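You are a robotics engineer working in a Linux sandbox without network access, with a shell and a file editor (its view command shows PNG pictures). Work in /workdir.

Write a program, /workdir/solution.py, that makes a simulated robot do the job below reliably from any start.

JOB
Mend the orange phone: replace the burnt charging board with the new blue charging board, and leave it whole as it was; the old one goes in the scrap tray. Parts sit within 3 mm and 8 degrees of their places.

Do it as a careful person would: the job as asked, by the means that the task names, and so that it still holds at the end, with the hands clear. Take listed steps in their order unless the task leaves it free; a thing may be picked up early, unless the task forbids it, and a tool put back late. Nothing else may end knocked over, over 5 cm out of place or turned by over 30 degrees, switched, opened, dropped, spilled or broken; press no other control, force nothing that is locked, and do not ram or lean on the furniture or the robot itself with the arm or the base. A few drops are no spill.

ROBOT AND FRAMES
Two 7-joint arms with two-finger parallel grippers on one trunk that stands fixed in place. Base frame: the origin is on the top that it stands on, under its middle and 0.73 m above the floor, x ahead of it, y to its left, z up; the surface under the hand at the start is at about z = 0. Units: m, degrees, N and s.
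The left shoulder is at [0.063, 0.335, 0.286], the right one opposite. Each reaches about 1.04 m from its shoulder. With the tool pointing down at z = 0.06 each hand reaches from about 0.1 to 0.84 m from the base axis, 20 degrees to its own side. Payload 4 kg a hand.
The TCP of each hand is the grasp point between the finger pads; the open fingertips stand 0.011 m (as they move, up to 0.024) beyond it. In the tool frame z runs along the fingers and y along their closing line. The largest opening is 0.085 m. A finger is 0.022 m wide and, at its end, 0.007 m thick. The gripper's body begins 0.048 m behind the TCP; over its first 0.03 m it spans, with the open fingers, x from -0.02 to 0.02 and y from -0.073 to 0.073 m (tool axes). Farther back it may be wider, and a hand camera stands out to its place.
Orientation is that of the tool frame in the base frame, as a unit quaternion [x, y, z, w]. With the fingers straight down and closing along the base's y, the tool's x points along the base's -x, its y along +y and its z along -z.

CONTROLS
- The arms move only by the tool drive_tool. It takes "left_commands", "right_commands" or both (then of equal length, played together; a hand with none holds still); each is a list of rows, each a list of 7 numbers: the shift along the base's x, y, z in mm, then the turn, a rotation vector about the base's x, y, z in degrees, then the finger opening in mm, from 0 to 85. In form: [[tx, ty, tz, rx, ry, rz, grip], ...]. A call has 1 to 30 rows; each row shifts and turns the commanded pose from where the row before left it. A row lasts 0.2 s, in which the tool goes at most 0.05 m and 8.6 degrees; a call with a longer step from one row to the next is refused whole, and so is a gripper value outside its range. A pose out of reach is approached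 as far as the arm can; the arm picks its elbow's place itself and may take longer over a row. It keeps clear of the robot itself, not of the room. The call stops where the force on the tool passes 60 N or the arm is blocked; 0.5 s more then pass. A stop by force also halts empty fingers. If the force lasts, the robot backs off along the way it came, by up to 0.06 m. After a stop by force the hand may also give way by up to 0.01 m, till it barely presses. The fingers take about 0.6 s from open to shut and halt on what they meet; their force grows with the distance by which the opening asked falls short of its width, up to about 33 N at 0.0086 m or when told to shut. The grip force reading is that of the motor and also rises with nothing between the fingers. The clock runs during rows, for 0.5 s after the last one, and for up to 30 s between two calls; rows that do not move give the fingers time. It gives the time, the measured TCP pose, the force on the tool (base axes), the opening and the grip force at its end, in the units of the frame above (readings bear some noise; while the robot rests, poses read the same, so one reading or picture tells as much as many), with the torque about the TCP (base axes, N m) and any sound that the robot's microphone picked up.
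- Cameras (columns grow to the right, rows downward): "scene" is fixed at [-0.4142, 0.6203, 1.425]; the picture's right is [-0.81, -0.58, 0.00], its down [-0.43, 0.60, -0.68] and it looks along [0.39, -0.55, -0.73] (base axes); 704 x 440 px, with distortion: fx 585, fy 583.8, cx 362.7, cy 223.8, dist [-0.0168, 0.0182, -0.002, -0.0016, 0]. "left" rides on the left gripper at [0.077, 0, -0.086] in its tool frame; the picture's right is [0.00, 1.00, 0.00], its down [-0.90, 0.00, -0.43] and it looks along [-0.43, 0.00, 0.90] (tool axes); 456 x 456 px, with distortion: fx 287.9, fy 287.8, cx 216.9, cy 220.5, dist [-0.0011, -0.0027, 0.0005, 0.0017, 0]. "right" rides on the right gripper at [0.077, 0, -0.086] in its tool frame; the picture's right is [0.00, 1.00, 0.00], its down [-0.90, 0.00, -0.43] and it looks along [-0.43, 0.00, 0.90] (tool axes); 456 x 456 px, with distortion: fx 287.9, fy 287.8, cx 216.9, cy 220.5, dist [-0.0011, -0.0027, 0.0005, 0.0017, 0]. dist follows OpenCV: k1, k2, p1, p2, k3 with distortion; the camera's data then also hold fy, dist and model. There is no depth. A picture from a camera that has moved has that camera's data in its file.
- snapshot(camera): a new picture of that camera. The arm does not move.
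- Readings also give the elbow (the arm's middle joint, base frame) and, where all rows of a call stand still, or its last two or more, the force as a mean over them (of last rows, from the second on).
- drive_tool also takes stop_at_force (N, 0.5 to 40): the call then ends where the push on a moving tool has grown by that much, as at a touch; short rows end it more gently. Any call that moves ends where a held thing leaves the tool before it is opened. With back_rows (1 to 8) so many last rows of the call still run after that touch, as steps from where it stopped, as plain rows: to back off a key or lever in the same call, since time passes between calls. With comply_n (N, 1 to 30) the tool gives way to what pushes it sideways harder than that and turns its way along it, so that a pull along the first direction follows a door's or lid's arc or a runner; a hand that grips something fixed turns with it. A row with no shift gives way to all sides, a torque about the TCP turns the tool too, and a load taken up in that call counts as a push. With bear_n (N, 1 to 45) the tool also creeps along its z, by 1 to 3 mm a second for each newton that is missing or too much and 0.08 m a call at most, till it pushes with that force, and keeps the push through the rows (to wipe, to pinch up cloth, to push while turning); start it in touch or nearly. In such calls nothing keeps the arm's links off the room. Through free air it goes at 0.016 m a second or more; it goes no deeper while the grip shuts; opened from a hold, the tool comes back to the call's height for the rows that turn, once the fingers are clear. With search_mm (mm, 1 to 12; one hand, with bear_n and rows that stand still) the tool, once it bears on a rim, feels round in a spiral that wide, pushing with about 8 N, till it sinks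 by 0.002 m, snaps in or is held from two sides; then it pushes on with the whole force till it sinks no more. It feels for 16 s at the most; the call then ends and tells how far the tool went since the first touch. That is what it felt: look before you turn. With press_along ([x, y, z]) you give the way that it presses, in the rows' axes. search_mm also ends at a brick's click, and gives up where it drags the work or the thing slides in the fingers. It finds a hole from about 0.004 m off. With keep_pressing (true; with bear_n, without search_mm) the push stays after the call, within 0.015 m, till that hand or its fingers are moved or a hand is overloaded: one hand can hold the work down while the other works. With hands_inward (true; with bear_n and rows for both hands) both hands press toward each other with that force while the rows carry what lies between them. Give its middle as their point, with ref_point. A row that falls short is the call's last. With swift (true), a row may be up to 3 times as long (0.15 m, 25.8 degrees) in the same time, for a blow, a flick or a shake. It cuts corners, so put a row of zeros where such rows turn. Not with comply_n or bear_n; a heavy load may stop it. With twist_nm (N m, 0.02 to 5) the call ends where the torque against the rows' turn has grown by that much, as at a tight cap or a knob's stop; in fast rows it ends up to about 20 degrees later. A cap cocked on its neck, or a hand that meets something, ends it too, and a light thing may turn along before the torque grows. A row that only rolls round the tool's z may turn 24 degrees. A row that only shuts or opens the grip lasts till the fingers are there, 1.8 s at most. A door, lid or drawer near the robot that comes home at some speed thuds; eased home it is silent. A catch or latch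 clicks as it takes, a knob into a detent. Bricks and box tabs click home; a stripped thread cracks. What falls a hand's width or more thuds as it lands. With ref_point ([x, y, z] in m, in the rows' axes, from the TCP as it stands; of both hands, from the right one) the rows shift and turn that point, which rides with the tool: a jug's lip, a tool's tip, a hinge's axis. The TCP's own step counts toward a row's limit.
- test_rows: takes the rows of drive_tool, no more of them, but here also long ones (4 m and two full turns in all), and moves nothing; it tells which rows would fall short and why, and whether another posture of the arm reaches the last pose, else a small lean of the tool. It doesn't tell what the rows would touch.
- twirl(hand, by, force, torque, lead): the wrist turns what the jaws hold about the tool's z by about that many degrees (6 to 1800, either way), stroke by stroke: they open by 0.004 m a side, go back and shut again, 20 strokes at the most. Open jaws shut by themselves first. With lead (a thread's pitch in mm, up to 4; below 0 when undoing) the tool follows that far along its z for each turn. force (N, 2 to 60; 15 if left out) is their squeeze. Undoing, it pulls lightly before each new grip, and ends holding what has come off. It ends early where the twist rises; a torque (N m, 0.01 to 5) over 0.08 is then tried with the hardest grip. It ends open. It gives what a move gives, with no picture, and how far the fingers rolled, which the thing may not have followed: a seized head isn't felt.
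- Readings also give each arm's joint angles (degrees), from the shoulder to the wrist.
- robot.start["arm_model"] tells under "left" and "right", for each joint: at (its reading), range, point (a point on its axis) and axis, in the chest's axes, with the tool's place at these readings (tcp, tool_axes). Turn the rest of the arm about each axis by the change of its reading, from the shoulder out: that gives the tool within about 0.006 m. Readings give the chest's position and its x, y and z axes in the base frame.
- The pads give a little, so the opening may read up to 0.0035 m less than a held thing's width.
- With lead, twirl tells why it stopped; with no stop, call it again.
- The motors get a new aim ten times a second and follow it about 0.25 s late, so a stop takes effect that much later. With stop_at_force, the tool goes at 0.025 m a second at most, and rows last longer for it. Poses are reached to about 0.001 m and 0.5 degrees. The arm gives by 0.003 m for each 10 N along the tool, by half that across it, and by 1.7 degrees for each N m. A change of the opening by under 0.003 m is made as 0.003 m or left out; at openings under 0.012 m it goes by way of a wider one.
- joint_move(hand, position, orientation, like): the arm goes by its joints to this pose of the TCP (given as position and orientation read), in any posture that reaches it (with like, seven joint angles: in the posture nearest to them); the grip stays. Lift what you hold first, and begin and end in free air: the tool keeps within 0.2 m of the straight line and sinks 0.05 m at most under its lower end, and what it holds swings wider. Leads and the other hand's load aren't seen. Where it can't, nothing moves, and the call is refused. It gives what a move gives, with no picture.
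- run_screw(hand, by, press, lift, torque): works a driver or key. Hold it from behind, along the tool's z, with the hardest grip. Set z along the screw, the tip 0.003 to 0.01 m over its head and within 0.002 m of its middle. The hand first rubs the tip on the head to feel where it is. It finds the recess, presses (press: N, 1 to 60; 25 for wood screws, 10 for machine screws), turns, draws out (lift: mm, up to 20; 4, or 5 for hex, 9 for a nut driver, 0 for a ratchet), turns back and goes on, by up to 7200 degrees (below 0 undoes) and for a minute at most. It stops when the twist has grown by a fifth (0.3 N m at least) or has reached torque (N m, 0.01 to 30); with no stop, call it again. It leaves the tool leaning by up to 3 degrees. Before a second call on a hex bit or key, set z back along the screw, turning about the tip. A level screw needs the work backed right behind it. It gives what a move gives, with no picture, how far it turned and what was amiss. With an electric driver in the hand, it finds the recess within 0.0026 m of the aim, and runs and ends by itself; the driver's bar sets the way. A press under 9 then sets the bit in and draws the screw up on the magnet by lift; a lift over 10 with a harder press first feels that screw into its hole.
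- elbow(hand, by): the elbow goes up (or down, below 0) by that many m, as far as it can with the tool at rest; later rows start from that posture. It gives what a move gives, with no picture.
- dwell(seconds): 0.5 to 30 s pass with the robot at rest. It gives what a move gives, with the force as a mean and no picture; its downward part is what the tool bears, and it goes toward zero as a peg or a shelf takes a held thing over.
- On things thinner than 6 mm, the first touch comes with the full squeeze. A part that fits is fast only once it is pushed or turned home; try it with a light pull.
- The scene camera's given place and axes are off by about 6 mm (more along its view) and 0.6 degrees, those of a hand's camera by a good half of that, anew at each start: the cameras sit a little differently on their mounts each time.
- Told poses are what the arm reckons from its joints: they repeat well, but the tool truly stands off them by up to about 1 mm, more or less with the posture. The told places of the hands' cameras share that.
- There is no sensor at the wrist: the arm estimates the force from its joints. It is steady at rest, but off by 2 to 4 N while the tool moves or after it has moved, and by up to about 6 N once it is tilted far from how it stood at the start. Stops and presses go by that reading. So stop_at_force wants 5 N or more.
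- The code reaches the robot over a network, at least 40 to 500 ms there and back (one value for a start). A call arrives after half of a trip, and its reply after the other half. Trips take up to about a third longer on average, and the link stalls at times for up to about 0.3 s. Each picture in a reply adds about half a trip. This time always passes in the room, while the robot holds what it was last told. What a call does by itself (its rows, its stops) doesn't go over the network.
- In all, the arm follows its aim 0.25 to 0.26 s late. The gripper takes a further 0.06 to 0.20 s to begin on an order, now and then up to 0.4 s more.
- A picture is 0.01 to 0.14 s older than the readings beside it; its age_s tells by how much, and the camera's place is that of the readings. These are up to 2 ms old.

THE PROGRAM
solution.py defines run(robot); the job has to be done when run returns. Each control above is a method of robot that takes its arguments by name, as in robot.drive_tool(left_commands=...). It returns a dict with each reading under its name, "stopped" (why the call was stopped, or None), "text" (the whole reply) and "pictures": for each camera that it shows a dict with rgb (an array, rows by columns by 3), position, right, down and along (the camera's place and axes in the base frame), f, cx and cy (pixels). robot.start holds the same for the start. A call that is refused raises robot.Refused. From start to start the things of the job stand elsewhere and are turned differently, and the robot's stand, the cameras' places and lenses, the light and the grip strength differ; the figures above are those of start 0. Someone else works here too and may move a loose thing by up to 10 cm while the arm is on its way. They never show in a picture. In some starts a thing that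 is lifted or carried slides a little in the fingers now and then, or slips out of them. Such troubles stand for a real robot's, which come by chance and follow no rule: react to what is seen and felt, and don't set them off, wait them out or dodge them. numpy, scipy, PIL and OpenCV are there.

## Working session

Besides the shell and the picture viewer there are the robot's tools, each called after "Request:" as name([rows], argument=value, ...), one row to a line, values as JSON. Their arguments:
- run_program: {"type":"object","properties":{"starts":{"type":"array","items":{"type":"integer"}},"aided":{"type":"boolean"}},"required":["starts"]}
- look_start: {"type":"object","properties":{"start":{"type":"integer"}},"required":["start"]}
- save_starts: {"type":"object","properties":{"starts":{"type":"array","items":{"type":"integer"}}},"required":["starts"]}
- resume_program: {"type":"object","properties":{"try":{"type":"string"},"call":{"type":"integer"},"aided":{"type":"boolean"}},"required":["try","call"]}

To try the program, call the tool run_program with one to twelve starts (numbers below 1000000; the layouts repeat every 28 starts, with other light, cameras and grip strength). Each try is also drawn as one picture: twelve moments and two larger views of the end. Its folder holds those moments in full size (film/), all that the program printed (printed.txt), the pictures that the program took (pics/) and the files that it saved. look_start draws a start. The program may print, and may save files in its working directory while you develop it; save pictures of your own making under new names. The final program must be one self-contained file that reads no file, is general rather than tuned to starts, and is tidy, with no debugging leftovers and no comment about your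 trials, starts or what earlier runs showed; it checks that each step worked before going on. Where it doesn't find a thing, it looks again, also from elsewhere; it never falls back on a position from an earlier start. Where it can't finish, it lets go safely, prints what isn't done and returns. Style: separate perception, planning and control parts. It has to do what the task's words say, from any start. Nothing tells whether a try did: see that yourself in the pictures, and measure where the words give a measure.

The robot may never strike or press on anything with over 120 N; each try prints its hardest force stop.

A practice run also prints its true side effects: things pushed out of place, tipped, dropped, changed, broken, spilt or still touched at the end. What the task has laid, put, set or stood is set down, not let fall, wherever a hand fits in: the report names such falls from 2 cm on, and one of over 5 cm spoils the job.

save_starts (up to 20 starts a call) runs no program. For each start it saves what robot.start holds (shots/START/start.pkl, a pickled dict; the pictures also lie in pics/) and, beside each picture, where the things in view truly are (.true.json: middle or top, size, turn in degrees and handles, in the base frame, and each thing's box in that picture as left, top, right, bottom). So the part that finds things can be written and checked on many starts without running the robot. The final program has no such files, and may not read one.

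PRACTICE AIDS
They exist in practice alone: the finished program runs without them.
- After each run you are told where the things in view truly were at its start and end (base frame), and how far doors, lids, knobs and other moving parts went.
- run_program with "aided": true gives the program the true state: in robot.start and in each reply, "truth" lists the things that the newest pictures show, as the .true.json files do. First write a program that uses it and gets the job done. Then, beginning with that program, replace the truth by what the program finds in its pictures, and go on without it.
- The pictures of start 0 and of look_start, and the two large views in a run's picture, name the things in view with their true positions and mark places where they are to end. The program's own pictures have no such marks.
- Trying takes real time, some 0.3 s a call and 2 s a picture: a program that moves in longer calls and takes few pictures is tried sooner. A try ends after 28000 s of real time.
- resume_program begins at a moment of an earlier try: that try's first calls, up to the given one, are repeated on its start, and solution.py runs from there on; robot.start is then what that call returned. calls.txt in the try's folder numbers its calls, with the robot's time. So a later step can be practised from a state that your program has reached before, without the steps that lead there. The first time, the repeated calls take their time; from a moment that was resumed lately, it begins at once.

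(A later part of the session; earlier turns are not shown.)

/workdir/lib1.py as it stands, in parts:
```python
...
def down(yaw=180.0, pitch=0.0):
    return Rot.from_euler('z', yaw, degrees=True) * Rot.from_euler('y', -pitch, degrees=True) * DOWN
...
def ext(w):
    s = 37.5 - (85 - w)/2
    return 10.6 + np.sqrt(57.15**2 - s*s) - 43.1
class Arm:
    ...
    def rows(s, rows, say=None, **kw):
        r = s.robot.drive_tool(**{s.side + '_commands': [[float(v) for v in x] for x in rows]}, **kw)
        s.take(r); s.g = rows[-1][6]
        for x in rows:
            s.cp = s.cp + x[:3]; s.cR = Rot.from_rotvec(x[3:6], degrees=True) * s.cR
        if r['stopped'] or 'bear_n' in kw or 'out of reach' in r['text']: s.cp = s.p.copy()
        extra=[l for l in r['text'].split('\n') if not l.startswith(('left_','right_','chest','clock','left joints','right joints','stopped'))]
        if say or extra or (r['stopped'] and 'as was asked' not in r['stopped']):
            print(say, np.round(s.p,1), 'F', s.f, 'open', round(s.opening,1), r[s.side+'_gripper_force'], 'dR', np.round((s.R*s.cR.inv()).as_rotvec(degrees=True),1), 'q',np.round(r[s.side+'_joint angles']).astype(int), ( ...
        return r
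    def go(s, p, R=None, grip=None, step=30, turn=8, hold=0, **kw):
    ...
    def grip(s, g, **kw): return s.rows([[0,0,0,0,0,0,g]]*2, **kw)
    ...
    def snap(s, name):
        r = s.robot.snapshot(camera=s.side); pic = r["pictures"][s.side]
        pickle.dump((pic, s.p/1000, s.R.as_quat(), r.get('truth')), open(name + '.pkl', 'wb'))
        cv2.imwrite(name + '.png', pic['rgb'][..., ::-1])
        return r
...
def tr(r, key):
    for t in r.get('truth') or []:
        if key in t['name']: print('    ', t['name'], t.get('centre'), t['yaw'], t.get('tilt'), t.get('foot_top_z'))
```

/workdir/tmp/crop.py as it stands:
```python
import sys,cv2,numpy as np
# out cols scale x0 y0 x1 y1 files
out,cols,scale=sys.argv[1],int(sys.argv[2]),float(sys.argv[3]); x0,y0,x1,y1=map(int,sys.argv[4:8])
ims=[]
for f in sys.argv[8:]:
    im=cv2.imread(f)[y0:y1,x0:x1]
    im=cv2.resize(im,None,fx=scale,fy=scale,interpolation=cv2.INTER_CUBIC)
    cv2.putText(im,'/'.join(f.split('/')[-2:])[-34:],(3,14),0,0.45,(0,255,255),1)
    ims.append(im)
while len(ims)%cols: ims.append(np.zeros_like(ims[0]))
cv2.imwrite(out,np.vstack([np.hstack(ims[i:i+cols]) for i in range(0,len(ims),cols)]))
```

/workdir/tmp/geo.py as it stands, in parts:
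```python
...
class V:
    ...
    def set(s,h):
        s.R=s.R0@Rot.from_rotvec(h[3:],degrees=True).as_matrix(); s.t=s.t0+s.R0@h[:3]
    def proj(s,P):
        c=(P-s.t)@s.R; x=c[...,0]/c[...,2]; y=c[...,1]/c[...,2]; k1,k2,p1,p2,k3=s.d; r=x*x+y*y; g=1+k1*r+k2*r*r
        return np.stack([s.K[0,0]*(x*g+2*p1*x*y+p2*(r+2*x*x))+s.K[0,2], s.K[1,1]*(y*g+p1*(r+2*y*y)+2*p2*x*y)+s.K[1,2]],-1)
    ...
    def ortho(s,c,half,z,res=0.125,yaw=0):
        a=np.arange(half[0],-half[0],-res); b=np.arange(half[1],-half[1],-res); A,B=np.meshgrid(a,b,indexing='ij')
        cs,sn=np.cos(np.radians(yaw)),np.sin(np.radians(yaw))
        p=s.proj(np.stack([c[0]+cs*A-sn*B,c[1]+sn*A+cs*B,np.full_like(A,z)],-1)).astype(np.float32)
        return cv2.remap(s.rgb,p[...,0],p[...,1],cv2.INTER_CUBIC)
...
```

Request:
resume_program(try="runs/006_start1", call=105, aided=true)

```text
start 1: the program ran to its end; ended at 225 s after 55 calls; force stops 0; side effects: ph burnt is still touched; picture: runs/009_start1/film.png
truly, at the start (base frame, m): new blue charging board middle [0.186, -0.177, 0.018], turned -81.0 degrees; orange back cover middle [0.195, -0.275, 0.034], turned -90.0 degrees; scrap top [0.265, -0.065, 0.004], turned -90.0 degrees; leaflet middle [0.442, -0.155, 0.133], turned -86.0 degrees; green round cell middle [0.242, -0.496, 0.037], turned -90.0 degrees; green round cell middle [0.242, -0.54, 0.037], turned -90.0 degrees; green round cell middle [0.242, -0.584, 0.037], turned -90.0 degrees; green round cell middle [0.198, -0.496, 0.037], turned -90.0 degrees; brass nozzle middle [0.42, 0.13, 0.019], turned -90.0 degrees; green round cell middle [0.198, -0.54, 0.037], turned -90.0 degrees; leaflet middle [0.464, -0.73, 0.133], turned -90.0 degrees;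 wooden cell block middle [0.22, -0.54, 0.008], turned -90.0 degrees; green round cell middle [0.198, -0.584, 0.037], turned -90.0 degrees; knurled ring nut middle [0.33, 0.145, 0.014], turned -90.0 degrees; steel barrel middle [0.24, 0.085, 0.037], turned -90.0 degrees; scrap tray middle [0.265, -0.065, 0.009], turned -90.0 degrees
truly, at the end (base frame, m): new blue charging board middle [0.186, -0.177, 0.018], turned -81.0 degrees; thick battery pack middle [0.298, -0.16, 0.005], turned -90.0 degrees; speaker module middle [0.129, -0.101, 0.006], turned -90.0 degrees; orange back cover middle [0.15, -0.01, 0.008], turned -90.0 degrees; burnt charging board middle [0.146, -0.277, 0.046], turned -90.0 degrees; scrap top [0.265, -0.065, 0.004], turned -90.0 degrees; white rest block middle [0.186, -0.177, 0.007], turned -81.0 degrees; yellow cell spacer middle [0.065, -0.48, 0.011], turned -90.0 degrees; scrap tray middle [0.265, -0.065, 0.009], turned -90.0 degrees; green round cell middle [0.242, -0.496, 0.037], turned -90.0 degrees; green round cell middle [0.198, -0.54, 0.037], turned -90.0 degrees; wooden cell block middle [0.22, -0.54, 0.008], turned -90.0 degrees; green round cell middle [0.242, -0.54, 0.037], turned -90.0 degrees; leaflet middle [0.442, -0.155, 0.133], turned -86.0 degrees; green round cell middle [0.198, -0.584, 0.037], turned -90.0 degrees; green round cell middle [0.242, -0.584, 0.037], turned -90.0 degrees
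. ] F [ 0.3  2.1 -0.1] open 13.9 18.4 dR [ 0.2 -0.  -0.3] q [  88   52   12   73  -12   54 -164] stopped in row 6 F; the commanded pose now lies on 
   dz 8.0
     burnt charging board [0.144, -0.275, 0.037] -90.0 1 [0.032, 0.041]
-- (0, 0.8) [ 143.5 -268.    62.7] F [ 0.6  1.4 -0.5] open 13.9 18.7 dR [ 0.2 -0.  -0.3] q [  88   52   12   73  -12   54 -163]  
  in [ 144.2 -268.9   54.9] F [0.9 0.  6.4] open 13.9 18.0 dR [-0.1 -0.2 -0.1] q [  88   52   12   74  -12   52 -163]  
   dz 1.9
     burnt charging board [0.147, -0.275, 0.031] -90.0 1 [0.026, 0.035]
-- (0, -0.8) [ 142.8 -270.    63.5] F [ 0.1  2.1 -0.6] open 13.9 18.1 dR [-0.1 -0.  -0.2] q [  88   52   12   73  -12   54 -164]  
  in [ 144.2 -269.5   54.8] F [2.2 1.2 0.6] open 13.9 18.2 dR [ 0.2 -0.2 -0.1] q [  88   52   12   73  -12   53 -163] stopped in row 9 F; the commanded pose now lies on 
   dz 1.8
     burnt charging board [0.147, -0.275, 0.031] -90.0 1 [0.026, 0.035]
-- (1.6, 0) [ 143.8 -269.4   63. ] F [ 0.1  0.7 -0.4] open 13.9 17.8 dR [ 0.   0.1 -0.2] q [  88   52   12   73  -12   54 -163]  
  in [ 144.2 -269.2   54.7] F [ 1.   1.6 -0.3] open 13.9 18.3 dR [ 0.2 -0.1 -0.2] q [  88   52   12   73  -12   53 -163] stopped in row 9 F; the commanded pose now lies on 
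   dz 1.7
     burnt charging board [0.147, -0.275, 0.031] -90.0 1 [0.026, 0.035]
-- (-1.6, 0) [ 140.9 -269.1   62.4] F [ 0.7  1.4 -0.3] open 13.9 18.6 dR [ 0.  -0.1 -0.2] q [  88   52   12   73  -12   54 -163]  
  in [ 140.9 -269.8   60.9] F [0.7 1.  0.8] open 13.9 18.4 dR [ 0.   0.1 -0.2] q [  88   52   12   73  -12   54 -163] stopped in row 6 F; the commanded pose now lies on 
   dz 7.9
     burnt charging board [0.143, -0.276, 0.037] -90.0 1 [0.032, 0.041]
-- (0, 1.6) [ 144.  -267.3   62.8] F [1.3 1.2 0.4] open 13.9 18.3 dR [ 0.   0.1 -0.2] q [  88   51   12   74  -12   53 -163]  
  in [ 144.5 -268.7   54.7] F [2.5 0.8 5.2] open 13.9 18.4 dR [-0.2 -0.1 -0.1] q [  88   52   12   74  -13   52 -163]  
   dz 1.7
     burnt charging board [0.147, -0.275, 0.031] -90.0 1 [0.026, 0.035]
-- (0, -1.6) [ 143.6 -270.5   63.2] F [ 0.2  2.3 -1.7] open 13.9 18.4 dR [ 0.  -0.1 -0.2] q [  88   52   12   73  -13   54 -163]  
  in [ 144.4 -270.1   60. ] F [ 0.3  2.8 -1.5] open 13.9 18.0 dR [ 0.2 -0.1 -0.2] q [  88   52   12   73  -13   54 -163] stopped in row 7 F; the commanded pose now lies on 
   dz 7.0
     burnt charging board [0.146, -0.276, 0.036] -90.0 1 [0.031, 0.04]
     burnt charging board [0.146, -0.277, 0.046] -90.0 1 [0.042, 0.051]
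```

```bash
cd /workdir; D=runs/009_start1; head -22 $D/printed.txt | cut -c1-250; python3 tmp/crop.py tmp/a.png 4 1.8 90 130 310 350 $D/{pre0,pre,grip,up}.png
```

```text
[70.0, 49.2, -14.1, 71.5, 12.4, 60.9, -85.5] [0.174, 0.0329, 0.562]
near [ 165.  -248.9   94.9] F [ 1.4  1.4 -1. ] open 22.1 0.1 dR [ 0.1  0.2 -0.2] q [  84   47    9   76   -9   55 -163]  
over [ 144.5 -268.8   74.5] F [-0.5  2.1 -1.5] open 22.1 0.0 dR [ 0.1  0.2 -0.2] q [  86   51    9   72  -10   55 -165]  
above [ 145.2 -268.2   59.7] F [-0.2  1.7 -0.3] open 22.1 0.0 dR [ 0.2  0.1 -0.2] q [  86   52    9   73  -10   53 -165]  
touch [ 144.6 -269.3   51.3] F [1.8 1.7 2.9] open 22.3 0.3 dR [ 0.  -0.1 -0.2] q [  87   52   11   73  -12   52 -164]  
grip [ 143.2 -269.2   53. ] F [-1.   3.7  6.7] open 15.6 18.3 dR [-0.2  0.1  0.3] q [  87   52   11   74  -12   52 -164]  
pull [ 143.2 -269.2   53. ] F [-1.   2.9  5.1] open 15.6 18.6 dR [-0.2  0.1  0.3] q [  87   52   11   74  -12   52 -164]  
pull [ 143.2 -269.2   53. ] F [-1.   2.4  3.5] open 15.6 18.5 dR [-0.2  0.1  0.3] q [  87   52   11   74  -12   52 -164]  
pull [ 143.2 -269.2   53. ] F [-1.1  1.6  1.9] open 15.6 20.2 dR [-0.2  0.1  0.3] q [  87   52   11   74  -12   52 -164]  
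pull [ 143.2 -269.2   53.1] F [-1.1  0.9  0.4] open 15.6 19.1 dR [-0.2  0.1  0.3] q [  87   52   11   74  -12   52 -164]  
pull [ 143.2 -269.2   53.2] F [-1.   0.2 -0.9] open 15.1 18.5 dR [-0.2  0.1  0.3] q [  87   52   11   74  -12   52 -164]  
pull [ 143.3 -269.2   53.4] F [-0.8 -0.5 -2.6] open 15.1 17.5 dR [-0.2  0.1  0.3] q [  87   52   11   74  -12   52 -164]  
up [ 145.  -268.5   69.5] F [ 0.8  1.4 -1. ] open 13.9 18.5 dR [ 0.2 -0.  -0.3] q [  87   51   11   73  -12   55 -164]  
     burnt charging board [0.147, -0.274, 0.045] -91.0 1 [0.04, 0.05]
-- (0, 0) [ 144.3 -269.9   62.5] F [ 1.5  1.2 -0.7] open 13.9 18.0 dR [ 0.2 -0.  -0.3] q [  87   52   11   73  -12   54 -164]  
  in [ 144.4 -269.2   54.7] F [ 1.   2.  -0.2] open 13.9 18.1 dR [ 0.2 -0.  -0.3] q [  87   52   11   73  -12   53 -163] stopped in row 9 F; the commanded pose now lies on 
   dz 1.7
     burnt charging board [0.147, -0.275, 0.031] -90.0 1 [0.026, 0.035]
-- (0.8, 0) [ 143.7 -269.9   63. ] F [-0.4  1.8 -0.5] open 13.9 18.5 dR [ 0.2 -0.  -0.3] q [  88   52   12   72  -12   54 -164]  
  in [ 144.3 -269.4   54.8] F [ 1.3 -0.1  0.5] open 13.9 18.4 dR [ 0.2 -0.  -0.2] q [  88   52   12   73  -12   53 -163] stopped in row 9 F; the commanded pose now lies on 
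   dz 1.8
     burnt charging board [0.147, -0.275, 0.031] -90.0 1 [0.026, 0.035]
```

View /workdir/tmp/a.png

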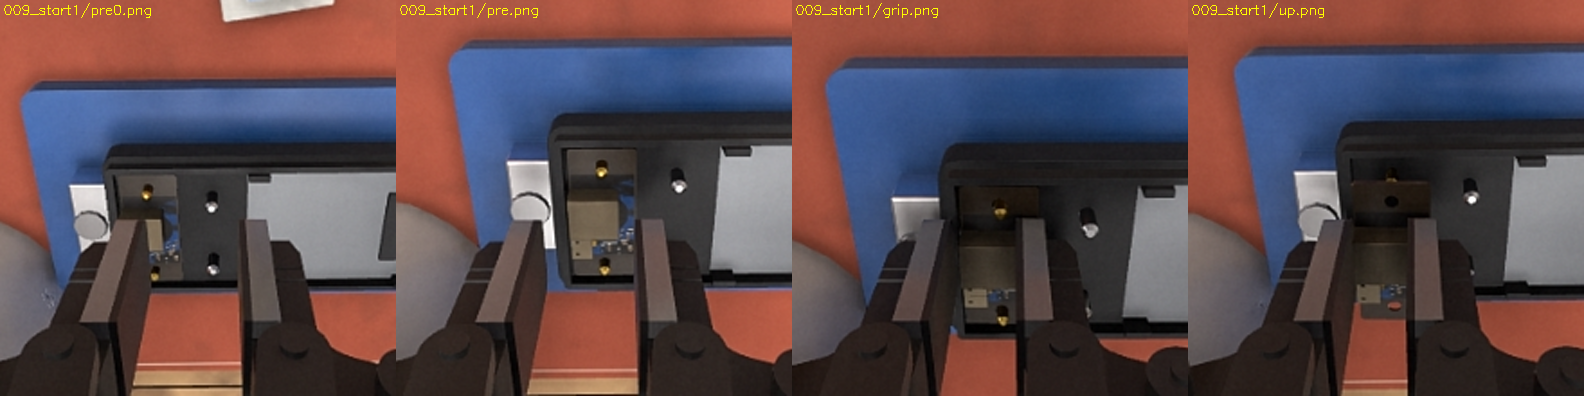

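```bash
cd /workdir; cat >> tmp/geo.py <<'E'
def grid(im,c,half,res=0.125,step=5):
    im=np.ascontiguousarray(im[...,::-1])
    for a in np.arange(np.ceil((c[0]-half[0])/step)*step,c[0]+half[0],step):
        r=int(round((c[0]+half[0]-a)/res)); cv2.line(im,(0,r),(12,r),(0,255,0),1); cv2.line(im,(im.shape[1]-12,r),(im.shape[1],r),(0,255,0),1); cv2.putText(im,'%d'%(a),(14,r+4),0,0.35,(0,255,0),1)
    for b in np.arange(np.ceil((c[1]-half[1])/step)*step,c[1]+half[1],step):
        r=int(round((c[1]+half[1]-b)/res)); cv2.line(im,(r,0),(r,12),(0,255,0),1); cv2.putText(im,'%d'%(b),(r-8,22),0,0.35,(0,255,0),1)
    return im
E
cat > tmp/t2.py <<'E'
import sys; sys.path.insert(0,'tmp')
from geo import *
D='runs/006_start1/'
h=np.array([7.46,1.56,5.0,0.156,0.52,-0.2])
out=[]
for f,z,half in (('cover_pre',43,(95,45)),('bat_pre',39,(95,45)),('spk0',29,(95,45)),('spk0',39.5,(95,45))):
    v=V(D+f+'.pkl'); v.set(h)
    out.append(grid(v.ortho([195,-273.7],half,z,res=0.22),[0,0],half,res=0.22,step=10))
cv2.imwrite('tmp/a.png',np.hstack(out))
E
python3 tmp/t2.py
```

```text
(no output)
```

View /workdir/tmp/a.png

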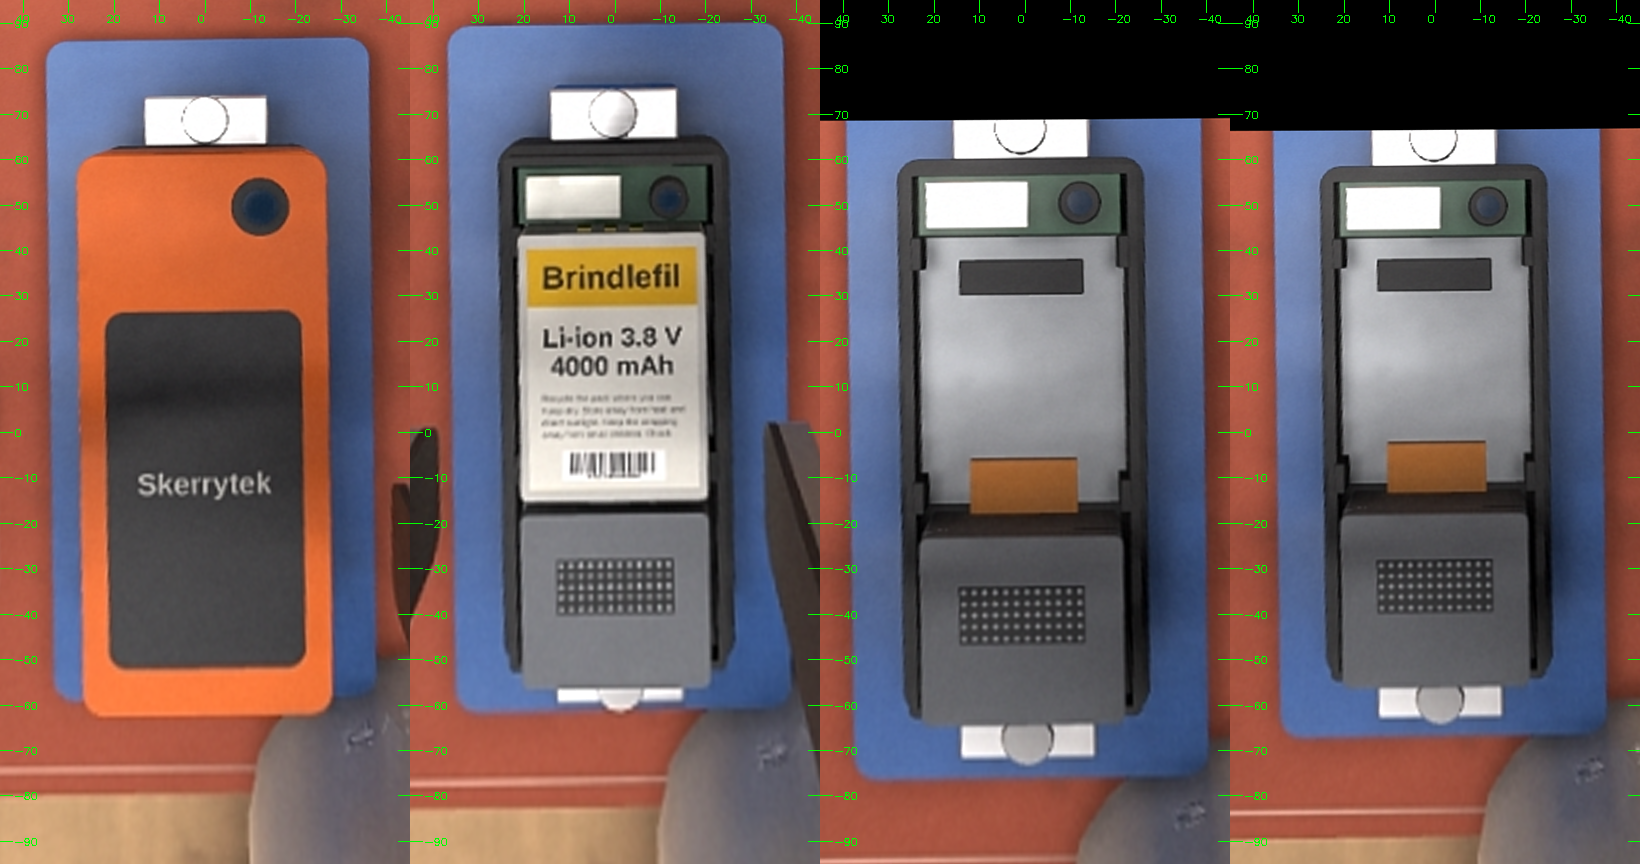

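```bash
cd /workdir; cat > tmp/ba.py <<'E'
import sys; sys.path.insert(0,'tmp')
from geo import *
def rect(p,sides='NSEW',m=1.0):
    x0,x1,y0,y1,z=p[:5]; P=[];T=[]; u=np.linspace(0,1,14)
    for s in sides:
        if s in 'NS': P.append(np.c_[np.full(14,x1 if s=='N' else x0),y0+m+(y1-y0-2*m)*u,np.full(14,z)]); T+=[[0,1,0]]*14
        else: P.append(np.c_[x0+m+(x1-x0-2*m)*u,np.full(14,y1 if s=='W' else y0),np.full(14,z)]); T+=[[1,0,0]]*14
    return np.vstack(P),np.array(T,float)
def circ(p):
    a=np.linspace(0,2*np.pi,16,endpoint=False)
    return np.c_[p[0]+p[2]*np.cos(a),p[1]+p[2]*np.sin(a),np.full(16,p[3])],np.c_[-np.sin(a),np.cos(a),0*a]
def find(v,P,T,r):
    u=v.proj(P); t=v.proj(P+T*0.1)-u; t/=np.linalg.norm(t,axis=1)[:,None]; n=np.c_[t[:,1],-t[:,0]]
    o=np.arange(-r-0.5,r+0.51,0.25)
    q=u[:,None,None]+n[:,None,None]*o[None,:,None,None]+t[:,None,None]*np.array([-1,0,1.])[None,None,:,None]
    pr=np.stack([map_coordinates(v.im[...,c],[q[...,1],q[...,0]],order=1,mode='nearest') for c in range(3)],-1).mean(2)
    g=np.linalg.norm(pr[:,4:]-pr[:,:-4],axis=-1); oo=o[2:-2]
    g=cv2.GaussianBlur(g,(5,1),1.0)
    pk=(g[:,1:-1]>=g[:,2:])&(g[:,1:-1]>=g[:,:-2])
    sc=g[:,1:-1]*pk*np.exp(-0.5*(oo[1:-1]/(0.7*r))**2); k=sc.argmax(1)+1; i=np.arange(len(k))
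    a,b,c=g[i,k-1],g[i,k],g[i,k+1]; d=oo[k]+0.25*np.clip(0.5*(a-c)/np.minimum(a-2*b+c,-1e-6),-.5,.5)
    ok=(sc.max(1)>6)&(u>4).all(1)&(u<451).all(1)
    return u+n*d[:,None],n,ok
def solve(prims,views,h,w,fix_h=False,radii=(5,4,3,2.5,2,2),draw=None):
    names=list(prims); x=np.concatenate([h,w]+[prims[k]['p'] for k in names]); x0=x.copy()
    sl={};i=10
    for k in names: sl[k]=slice(i,i+len(prims[k]['p'])); i=sl[k].stop
    sig=np.full(len(x),5.); sig[3:6]=.4; sig[6:10]=[1,1,1,.2]
    if fix_h: sig[:10]=1e-3
    for k in names:
        for j in prims[k].get('fix',()): sig[sl[k].start+j]=1e-2
    def pts(k,x):
        pr=prims[k]; P,T=circ(x[sl[k]]) if len(pr['p'])==4 else rect(x[sl[k]],pr.get('s','NSEW'),pr.get('m',1))
        o=pr.get('o',(195,-275,0)); R=Rot.from_euler('z',o[2]+x[9],degrees=True).as_matrix()
        return P@R.T+[o[0],o[1],0]+x[6:9],T@R.T
    for r in radii:
        for v in views.values(): v.set(x[:6])
        M=[(k,views[n],*find(views[n],*pts(k,x),r)) for k in names for n in prims[k]['v']]
        def f(x):
            for v in views.values(): v.set(x[:6])
            PP={k:pts(k,x)[0] for k in names}
            return np.concatenate([(((v.proj(PP[k])-q)*n).sum(1))[ok] for k,v,q,n,ok in M]+[(x-x0)/sig*0.3])
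        x=least_squares(f,x,loss='cauchy',f_scale=0.25*r,max_nfev=8).x
    f(x); print('h',np.round(x[:6],2),'w',np.round(x[6:10],2))
    for k in names:
        rs=[(((v.proj(pts(k,x)[0])-q)*n).sum(1))[ok] for kk,v,q,n,ok in M if kk==k]
        print(k,np.round(x[sl[k]],2),np.round([np.median(abs(a)) for a in rs if len(a)],2))
    if draw:
        out=[]
        for n,(x0_,y0_,sz) in draw.items():
            v=views[n]; S=540/sz; im=cv2.resize(v.rgb[y0_:y0_+sz,x0_:x0_+sz,::-1],(540,540),interpolation=cv2.INTER_CUBIC)
            for k in names:
                if n in prims[k]['v']:
                    for u in v.proj(pts(k,x)[0]): cv2.circle(im,tuple(np.round((u-[x0_,y0_]+.5)*S-.5).astype(int).tolist()),1,(0,255,0),-1)
            out.append(im)
        cv2.imwrite('tmp/a.png',np.vstack([np.hstack(out[i:i+3]) for i in range(0,len(out),3)]))
    return x
if __name__=='__main__':
    D='runs/006_start1/'
    ns='top0 top1 cover_pre cover_grip bat_pre bat_grip bat_up spk0 spk1 spk2 spk3 spk_pre old0 old1 old2 old3'.split()
    views={n:V(D+n+'.pkl') for n in ns}
    for n in 'c0 in0 in1 in2'.split(): views[n]=V('runs/005_start1/'+n+'.pkl')
    cov='top0 top1 cover_pre cover_grip c0'.split(); bat='bat_pre bat_grip in0 in1 in2'.split(); spk='spk0 spk1 spk2 spk3 spk_pre'.split(); old='old0 old1 old2 old3'.split()
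    prims={
     'jig':dict(p=[-92,92,-42,42,12],m=8,v=cov+bat+spk+old,s='NEW'),
     'panel':dict(p=[-53,27,-22,22,42.1],m=5,v=cov,fix=[4]),
     'cover':dict(p=[-63,63,-28,28,42],m=7,v=cov,fix=[4]),
     'lens':dict(p=[50,-12,6.4,42.2],v=cov[2:],fix=[3]),
     'clampN':dict(p=[63.5,75,-15,15,23.5],v=cov[2:]+bat+spk,s='NEW'),
     'clampS':dict(p=[-75,-63.5,-15,15,23.5],v=old+spk,s='SEW'),
     'shield':dict(p=[45,55,0,22,30],v=bat+spk),
     'slot':dict(p=[30,38,-13.5,13.5,28],v=spk+old[2:]),
     'bat':dict(p=[-15,45,-21,21,38],v=bat,m=3),
     'band':dict(p=[28,41,-18.5,18.5,38],v=bat),
     'spk':dict(p=[-56.5,-17.5,-21,21,38.5],v=bat+spk,m=3),
     'grille':dict(p=[-40,-28,-13,13,38.5],v=bat+spk),
     'tongue':dict(p=[-17,-5.5,-12,12,27.5],v=spk,s='NEW'),
    }
    solve(prims,views,[7.46,1.56,5.0,0.156,0.52,-0.2],[0,1.2,1,0],draw={'cover_pre':(60,40,300),'bat_pre':(60,40,300),'spk3':(40,40,380),'spk1':(40,0,340),'old2':(60,40,300),'in2':(60,60,340)})
E
time python3 tmp/ba.py
```

```text
h [ 7.92  0.18  3.31 -0.01  0.42  0.38] w [0.27 1.23 0.28 0.14]
jig [-92.01  91.31 -44.63  45.18   9.65] [0.12 0.21 0.23 0.29 0.15 0.38 0.23 0.22 0.18 0.1  0.21 0.15 0.09 0.35
 0.11 0.15 0.16 0.34 0.37]
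panel [-51.91  27.65 -21.58  22.12  42.72] [0.06 0.07 0.18 0.17 0.22]
cover [-63.09  64.37 -27.53  28.11  42.  ] [0.33 0.24 0.17 0.19 0.23]
lens [ 50.53 -12.72   6.5   42.2 ] [0.19 0.34 0.26]
clampN [ 63.48  74.76 -15.13  15.8   22.34] [0.31 0.5  0.17 0.24 0.39 0.23 0.08 0.37 0.1  0.38 0.18 0.5  0.12]
clampS [-76.41 -63.5  -15.15  15.9   22.33] [0.16 0.34 0.19 0.18 0.22 0.22 0.2  0.13]
shield [46.45 56.26 -1.6  20.23 32.49] [0.36 0.21 0.31 0.21 0.36 0.15 0.15 0.11 0.27 0.2 ]
slot [ 31.2   39.44 -13.89  14.44  26.35] [0.22 0.29 0.22 0.28 0.28 0.22 0.42]
bat [-15.53  44.34 -20.62  21.27  37.1 ] [0.45 0.19 0.33 0.17 0.13]
band [ 28.42  41.35 -20.59  19.27  37.44] [0.4  0.12 0.28 0.1  0.13]
spk [-56.54 -17.62 -20.73  21.22  38.17] [0.46 0.23 0.26 0.08 0.14 0.13 0.13 0.1  0.34 0.17]
grille [-39.78 -27.47 -12.89  13.47  38.41] [0.44 0.33 0.28 0.25 0.26 0.1  0.18 0.09 0.17 0.14]
tongue [-17.01  -5.4  -11.86  12.48  26.13] [0.13 0.19 0.09 0.28 0.26]
real	0m11.332s
user	0m14.734s
sys	0m0.139s
```

View /workdir/tmp/a.png

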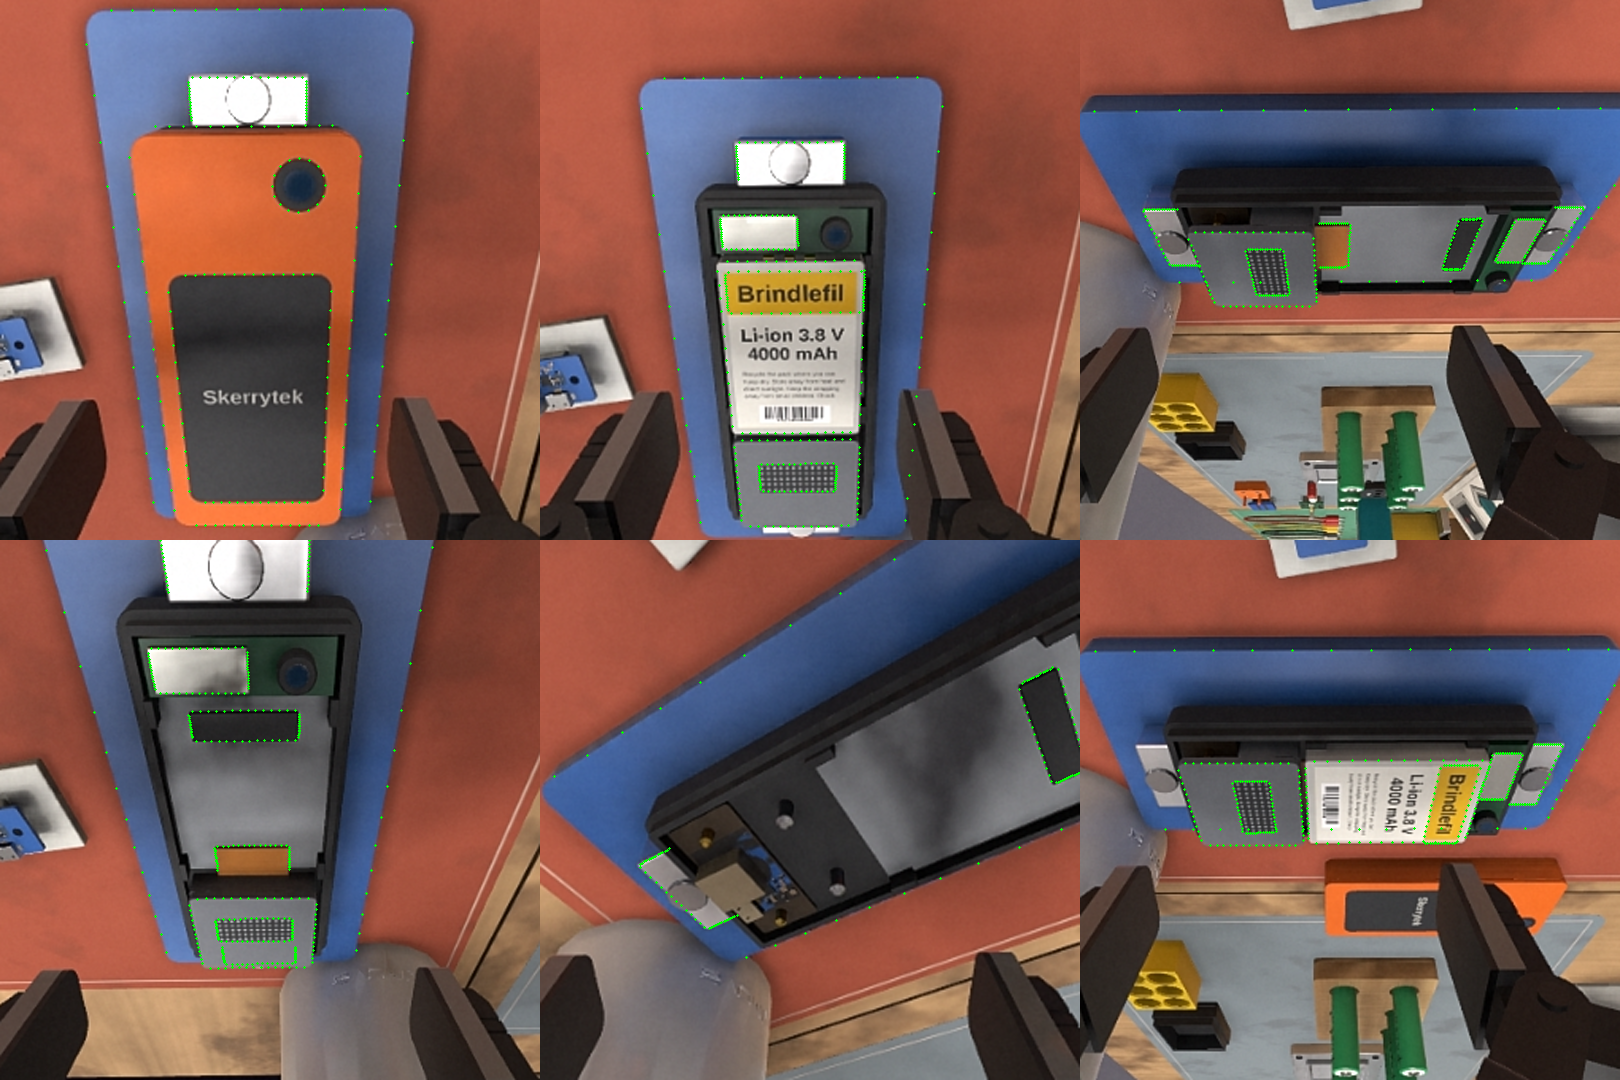

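```bash
cd /workdir; python3 - <<'E'
s=open('lib1.py').read()
s=s.replace("'q',np.round(r[s.side+'_joint angles']).astype(int), ","").replace("'dR', np.round((s.R*s.cR.inv()).as_rotvec(degrees=True),1), ","").replace("[:50], extra","[:20], extra")
open('lib1.py','w').write(s)
E
cat > exp6.py <<'E'
def trial(L, x, ztip, w, to, name):
    R=down(180); p=np.array([x,-275,ztip+ext(w)])
    L.go(p+[0,0,40],R,grip=w+10); L.go(p,step=10,hold=1); L.grip(0,say='== '+name); pg=L.p.copy()
    fs=[]
    for i in range(7):
        L.go(L.cp+[0,0,0.7],hold=3); fs.append((round(float(L.p[2]-pg[2]),1),float(L.f[2])))
    print('pull',fs)
    for k,off in enumerate([(0,0,0),(1,0,0),(-1,0,0),(0,1,0),(0,-1,0),(2,0,0),(-2,0,0),(0,2,0),(0,-2,0),(0,0,2),(0,0,4),(0,0,0)]):
        L.go(L.cp+[0,0,12],step=4)
        L.go(pg+[off[0],off[1],12],down(180+off[2]),hold=1); p0=L.p-pg
        L.go(pg+[off[0],off[1],-5],step=1.5,stop_at_force=8); print('  ',off,np.round(p0,1),'->',np.round(L.p-pg,1),L.f, L.opening)
    fs=[]
    for i in range(9):
        L.go(L.cp+[0,0,-1],hold=3); fs.append((round(float(L.p[2]-pg[2]),1),float(L.f[2])))
    print('push',fs)
    fs=[]
    for i in range(14):
        L.go(L.cp+[0,0,1],hold=3); fs.append((round(float(L.p[2]-pg[2]),1),float(L.f[2])))
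    print('pull',fs)
    L.go(pg+[0,0,40],step=10)
    L.go([*to,pg[2]+40]); L.go([*to,40]); L.go([*to,15],step=3,stop_at_force=6); L.grip(w+12); L.go([*to,100])
def run(robot):
    L = Arm(robot)
    L.go([460, -10, 360]); L.go([270,-150,330],down(90)); L.go([220,-200,200],down(179)); L.go([200,-270,120],down(180))
    trial(L,195,30,56,(150,-10),'cover')
    trial(L,210,32,42,(300,-160),'bat')
    trial(L,165,32,42,(130,-100),'spk')
E
cat lib1.py exp6.py > solution.py
```

```text
(no output)
```

Request:
run_program(starts=[1])

```text
start 1: the program ran to its end; ended at 407 s after 229 calls; force stops 0; side effects: none; picture: runs/010_start1/film.png
truly, at the start (base frame, m): new blue charging board middle [0.186, -0.177, 0.018], turned -81.0 degrees; orange back cover middle [0.195, -0.275, 0.034], turned -90.0 degrees; scrap top [0.265, -0.065, 0.004], turned -90.0 degrees; leaflet middle [0.442, -0.155, 0.133], turned -86.0 degrees; green round cell middle [0.242, -0.496, 0.037], turned -90.0 degrees; green round cell middle [0.242, -0.54, 0.037], turned -90.0 degrees; green round cell middle [0.242, -0.584, 0.037], turned -90.0 degrees; green round cell middle [0.198, -0.496, 0.037], turned -90.0 degrees; brass nozzle middle [0.42, 0.13, 0.019], turned -90.0 degrees; green round cell middle [0.198, -0.54, 0.037], turned -90.0 degrees; leaflet middle [0.464, -0.73, 0.133], turned -90.0 degrees; wooden cell block middle [0.22, -0.54, 0.008], turned -90.0 degrees; green round cell middle [0.198, -0.584, 0.037], turned -90.0 degrees; knurled ring nut middle [0.33, 0.145, 0.014], turned -90.0 degrees; steel barrel middle [0.24, 0.085, 0.037], turned -90.0 degrees; scrap tray middle [0.265, -0.065, 0.009], turned -90.0 degrees
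truly, at the end (base frame, m): new blue charging board middle [0.186, -0.177, 0.018], turned -81.0 degrees; thick battery pack middle [0.3, -0.16, 0.005], turned -90.0 degrees; speaker module middle [0.13, -0.1, 0.006], turned -90.0 degrees; orange back cover middle [0.15, -0.01, 0.008], turned -90.0 degrees; burnt charging board middle [0.147, -0.275, 0.03], turned -90.0 degrees; scrap top [0.265, -0.065, 0.004], turned -90.0 degrees; white rest block middle [0.186, -0.177, 0.007], turned -81.0 degrees; scrap tray middle [0.265, -0.065, 0.009], turned -90.0 degrees; steel barrel middle [0.24, 0.085, 0.037], turned -90.0 degrees; leaflet middle [0.442, -0.155, 0.133], turned -86.0 degrees; knurled ring nut middle [0.33, 0.145, 0.014], turned -90.0 degrees; green round cell middle [0.242, -0.496, 0.037], turned -90.0 degrees; green round cell middle [0.242, -0.54, 0.037], turned -90.0 degrees; green round cell middle [0.242, -0.584, 0.037], turned -90.0 degrees; green round cell middle [0.198, -0.496, 0.037], turned -90.0 degrees; green round cell middle [0.198, -0.54, 0.037], turned -90.0 degrees
.1] 42.0
   (1, 0, 0) [ 1.1  0.9 11.8] -> [ 0.4  0.2 -0.2] [-0.7  2.9  6. ] 42.0
   (-1, 0, 0) [-1.2  0.2 12.6] -> [-1.4  0.2 -0.1] [-0.3  1.7 -0.7] 42.0
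   (0, 1, 0) [ 0.5  0.6 12.6] -> [ 0.2  0.2 -0.1] [ 0.5 -1.5  0.6] 42.0
   (0, -1, 0) [ 0.8  0.2 11.9] -> [ 0.3 -0.6  0. ] [0.3 1.4 0.2] 42.0
   (2, 0, 0) [ 2.2  0.3 11.6] -> [ 1.1 -0.3  2.8] [-0.4  1.9 -0.2] 42.0
   (-2, 0, 0) [-1.3  0.4 12.2] -> [-0.8  0.4 -0.1] [1.1 4.  5.4] 42.0
   (0, 2, 0) [ 1.   2.9 12.1] -> [1.1 2.8 4.4] [-0.3  1.9  0. ] 42.0
   (0, -2, 0) [ 0.  -1.7 11.8] -> [ 0.1 -2.3  4.2] [ 0.   0.8 -0.3] 42.0
   (0, 0, 2) [-0.7  0.5 12.6] -> [-0.2 -0.3  3.6] [ 1.5  1.5 -0.9] 42.0
   (0, 0, 4) [ 0.4  0.7 11.7] -> [-0.1  0.8  4.2] [ 0.2  1.7 -0.2] 42.0
   (0, 0, 0) [-0.3 -0.3 11.8] -> [-0.2 -0.7 -0.1] [ 0.4  2.  -0.9] 42.0
push [(-0.1, 1.3), (-0.2, 2.7), (-0.2, 4.4), (-0.2, 6.0), (-0.2, 7.6), (-0.2, 9.1), (-0.2, 10.6), (-0.2, 12.2), (-0.2, 13.7)]
pull [(-0.2, 12.1), (-0.2, 10.6), (-0.2, 9.2), (-0.2, 7.6), (-0.2, 6.0), (-0.2, 4.4), (-0.2, 2.9), (-0.2, 1.4), (-0.2, -0.9), (0.9, -1.3), (1.7, -0.5), (2.4, -0.4), (4.1, -1.1), (4.7, -0.8)]
== spk [ 164.6 -275.    54.7] F [ 1.5  0.8 -0.1] open 42.0 38.4  
None [ 164.6 -275.    57.2] F [ 0.5  1.8 -0.7] open 42.0 38.3  ['heard: pop']
pull [(0.0, 0.1), (0.1, -2.6), (2.5, -0.7), (2.2, -0.6), (3.1, -2.0), (4.1, -1.8), (4.9, -2.3)]
   (0, 0, 0) [-0.1  0.2 12. ] -> [-0.2 -0.1  1.2] [0.7 1.2 0. ] 42.0
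   (1, 0, 0) [ 1.2  0.5 11.9] -> [0.2 0.4 1.3] [ 0.8  1.4 -0.1] 42.0
   (-1, 0, 0) [-0.2  0.6 11.9] -> [-0.1 -0.2  1.4] [ 0.2  1.8 -1. ] 42.0
   (0, 1, 0) [ 0.   1.6 12.4] -> [0.  0.6 1.4] [ 0.4 -1.1  1.1] 42.0
   (0, -1, 0) [-0.4 -0.1 12. ] -> [-0.1 -0.3  1.3] [ 0.6  1.  -0.1] 42.0
   (2, 0, 0) [ 2.4  0.1 11.8] -> [0.4 0.3 1.4] [-1.6  0.1  1.2] 42.0
   (-2, 0, 0) [-0.4 -0.5 11.8] -> [-0.2 -0.2  1.2] [0.6 1.9 0.4] 42.0
   (0, 2, 0) [-0.3  1.7 12.3] -> [0.1 0.5 1.4] [ 0.6 -0.9 -0.6] 42.0
   (0, -2, 0) [-0.4 -0.4 11.5] -> [-0.1 -0.2  1.3] [ 0.5  1.4 -0.3] 42.0
   (0, 0, 2) [-0.6  0.  12.1] -> [-0.1 -0.1  5.3] [ 0.5  2.4 -0.8] 42.0
   (0, 0, 4) [ 0.1  0.2 11.6] -> [ 0.1 -0.1  6.1] [ 1.3  2.4 -1.4] 42.0
   (0, 0, 0) [-0.2  0.  11.9] -> [-0.2 -0.2  1.2] [-0.1  1.7 -0.5] 42.0
push [(1.2, 1.3), (1.2, 2.8), (1.1, 4.4), (1.1, 5.9), (1.1, 7.6), (1.1, 9.1), (1.0, 10.6), (1.0, 12.2), (1.0, 13.8)]
pull [(1.0, 12.3), (1.0, 10.7), (1.0, 9.2), (1.0, 7.7), (1.1, 6.1), (1.1, 4.6), (1.1, 2.9), (1.2, 1.4), (1.2, -0.8), (2.2, -1.5), (3.1, -0.6), (4.2, 0.0), (5.2, 0.0), (6.0, -0.8)]
```

```bash
cd /workdir; cat runs/010_start1/printed.txt | cut -c1-300 | head -24
```

```text
== cover [ 195.2 -274.9   50.3] F [1.7 1.1 0.8] open 55.9 38.6  
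None [ 195.2 -275.4   53. ] F [ 0.2  4.1 -0.1] open 55.9 38.6  ['heard: pop']
pull [(0.0, 0.8), (0.0, -1.3), (0.0, -4.8), (0.0, -5.2), (2.7, -0.1), (4.0, -0.6), (4.8, -1.2)]
   (0, 0, 0) [ 0.  -0.9 12.4] -> [ 0.2 -0.4  1.3] [-0.1  1.6 -0.3] 55.9
   (1, 0, 0) [ 0.3 -0.1 11.4] -> [0.3 0.  1.2] [ 0.5  0.7 -0.6] 55.9
   (-1, 0, 0) [-0.4  0.  11.6] -> [-0.1 -0.4  1.1] [-0.6  1.1 -0.4] 55.9
   (0, 1, 0) [-0.8  0.9 12.1] -> [-0.3  0.3  1.1] [0.8 1.2 0.4] 55.9
   (0, -1, 0) [ 0.4  0.3 11.8] -> [ 0.4 -0.2  1.3] [ 0.   1.5 -0.7] 55.9
   (2, 0, 0) [ 1.4  0.1 12. ] -> [0.5 0.3 1.3] [-1.3  1.1 -1.2] 55.9
   (-2, 0, 0) [-1.1 -0.3 11.9] -> [-0.4 -0.1  1.1] [-0.7  1.3  0.3] 55.9
   (0, 2, 0) [-1.   2.  12.5] -> [-0.2  0.7  1.4] [ 2.2  0.  -0.3] 55.9
   (0, -2, 0) [-0.5 -1.2 11.7] -> [-0.3 -0.3  1.2] [-0.6  2.   0.3] 55.9
   (0, 0, 2) [-0.5 -0.2 11.7] -> [-0.2 -0.6  3.4] [ 0.6  2.9 -0.2] 55.9
   (0, 0, 4) [ 0.1  0.3 12.4] -> [ 0.2 -0.7  4. ] [1.4 1.2 1.2] 55.9
   (0, 0, 0) [ 0.1  0.7 11.8] -> [0.  0.2 1.4] [ 1.   2.6 -0.8] 55.9
push [(1.4, 0.6), (1.3, 2.9), (1.3, 4.1), (1.3, 5.6), (1.2, 7.3), (1.2, 8.0), (1.2, 9.5), (1.2, 10.9), (1.1, 12.6)]
pull [(1.2, 11.2), (1.2, 9.8), (1.2, 7.9), (1.2, 6.5), (1.3, 5.2), (1.3, 4.2), (1.3, 2.7), (1.3, 1.3), (1.5, -1.2), (1.7, -1.6), (2.9, -1.2), (4.0, -1.4), (5.1, -1.3), (5.8, -1.7)]
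== bat [ 210.  -274.7   53.7] F [ 0.1  1.9 -0.8] open 42.0 38.6  
pull [(0.7, -0.4), (1.5, -1.1), (2.3, -1.6), (2.2, -1.6), (3.0, -1.8), (3.7, -1.8), (4.7, -0.5)]
   (0, 0, 0) [ 0.1  0.2 11.4] -> [0.1 0.2 0. ] [0.7 2.5 0.1] 42.0
   (1, 0, 0) [ 1.1  0.9 11.8] -> [ 0.4  0.2 -0.2] [-0.7  2.9  6. ] 42.0
   (-1, 0, 0) [-1.2  0.2 12.6] -> [-1.4  0.2 -0.1] [-0.3  1.7 -0.7] 42.0
   (0, 1, 0) [ 0.5  0.6 12.6] -> [ 0.2  0.2 -0.1] [ 0.5 -1.5  0.6] 42.0
   (0, -1, 0) [ 0.8  0.2 11.9] -> [ 0.3 -0.6  0. ] [0.3 1.4 0.2] 42.0
```

```bash
cd /workdir; cat > exp7.py <<'E'
def seat(L, pg, forces=(10,15,20,25,30,35)):
    for n in forces:
        r=L.rows([[0,0,0,0,0,0,L.g]]*5, bear_n=n, say=f'  bear {n}'); print('      dz', round(L.p[2]-pg[2],1))
        if 'click' in r['text']: break
def trial(L, x, ztip, w, to, name):
    R=down(180); p=np.array([x,-275,ztip+ext(w)])
    L.go(p+[0,0,40],R,grip=w+10); L.go(p,step=10,hold=1); L.grip(0,say='== '+name); pg=L.p.copy()
    L.go(pg+[0,0,12],step=3,hold=1)
    L.go(pg+[0,0,-5],step=1.5,stop_at_force=8,say='in'); seat(L,pg)
    L.go(pg+[0,0,40],step=4)
    L.go([*to,pg[2]+40]); L.go([*to,40]); L.go([*to,15],step=3,stop_at_force=6); L.grip(w+12); L.go([*to,100])
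def run(robot):
    L = Arm(robot)
    L.go([460, -10, 360]); L.go([270,-150,330],down(90)); L.go([220,-200,200],down(179)); L.go([200,-270,120],down(180))
    trial(L,195,30,56,(150,-10),'cover')
    trial(L,210,32,42,(300,-160),'bat')
    trial(L,165,32,42,(130,-100),'spk')
    L.go([190,-240,100], down(180), grip=19)
    R=down(270,3); p=np.array([144.1,-269.5,30.5])-R.apply([0,0,24.5])
    L.go(p+[20,20,40],R,say='near'); print(L.r['left_joint angles'])
    L.go(p+[0,0,20],R,hold=2,say='over',grip=17); L.snap('pre')
    L.go(p+[0,0,6],R,say='above')
    L.go(p+[0,0,-5],R,step=1.5,stop_at_force=5,say='touch'); pt=L.p.copy()
    L.go(p+[0,0,6],R,say='above',grip=20);  L.go([p[0],p[1],pt[2]+0.5],R,say='at',hold=1)
    L.grip(0,say='grip'); L.snap('grip'); pg=L.p.copy()
    for i in range(6): L.go(L.cp+[0,0,0.8],hold=2,say='pull')
    L.go(pg+[0,0,12],hold=2,say='up'); tr(L.snap('up'),'burnt')
    L.go(pg+[0,0,-5],step=1.5,stop_at_force=8,say='in'); seat(L,pg,(10,15,20,25)); tr(L.snap('in'),'burnt')
    L.go(pg+[0,0,12],step=3,hold=2,say='up')
    L.go([265,-65,70],down(270)); L.go([265,-65,20],step=3,stop_at_force=6,say='tray'); L.grip(22); L.go([265,-65,80],hold=1);  tr(L.snap('tray'),'burnt')
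    R=down(279,3); c=np.array([186,-177,0])+Rot.from_euler('z',9,degrees=True).apply([-2.9,5.5,18]); p=c-R.apply([0,0,24.5])
    L.go([p[0],p[1],80],R,hold=2,say='overnew'); L.snap('n0'); print(L.r['left_joint angles'])
    L.go(p+[0,0,12],R,hold=2,say='overnew'); L.snap('n1')
    L.go(p,R,hold=1); L.grip(0,say='grip'); L.snap('n2')
    L.go([p[0],p[1],75],step=10,hold=2); tr(L.snap('n3'),'new')
    L.go(pg+[0,0,14],down(270,3),hold=2); t=L.snap('n4'); tr(t,'new')
    c=[x for x in t['truth'] if 'new' in x['name']][0]['centre']; d=np.array([147-c[0]*1000,-275-c[1]*1000,0])
    L.go(L.cp+d+[0,0,-22],step=1.5,stop_at_force=8,say='in'); seat(L,pg,(10,15,20,25)); tr(L.snap('n5'),'new')
    L.grip(20); L.go(L.cp+[0,0,15],hold=1); tr(L.snap('n6'),'new'); L.grip(0); L.go(L.cp+[0,-2,-20],step=1.5,stop_at_force=6,say='top'); seat(L,pg,(10,15,20,25,30))
    L.go(L.cp+[0,0,25],hold=1,grip=30); tr(L.snap('n7'),'new')
E
cat lib1.py exp7.py > solution.py
```

```text
(no output)
```

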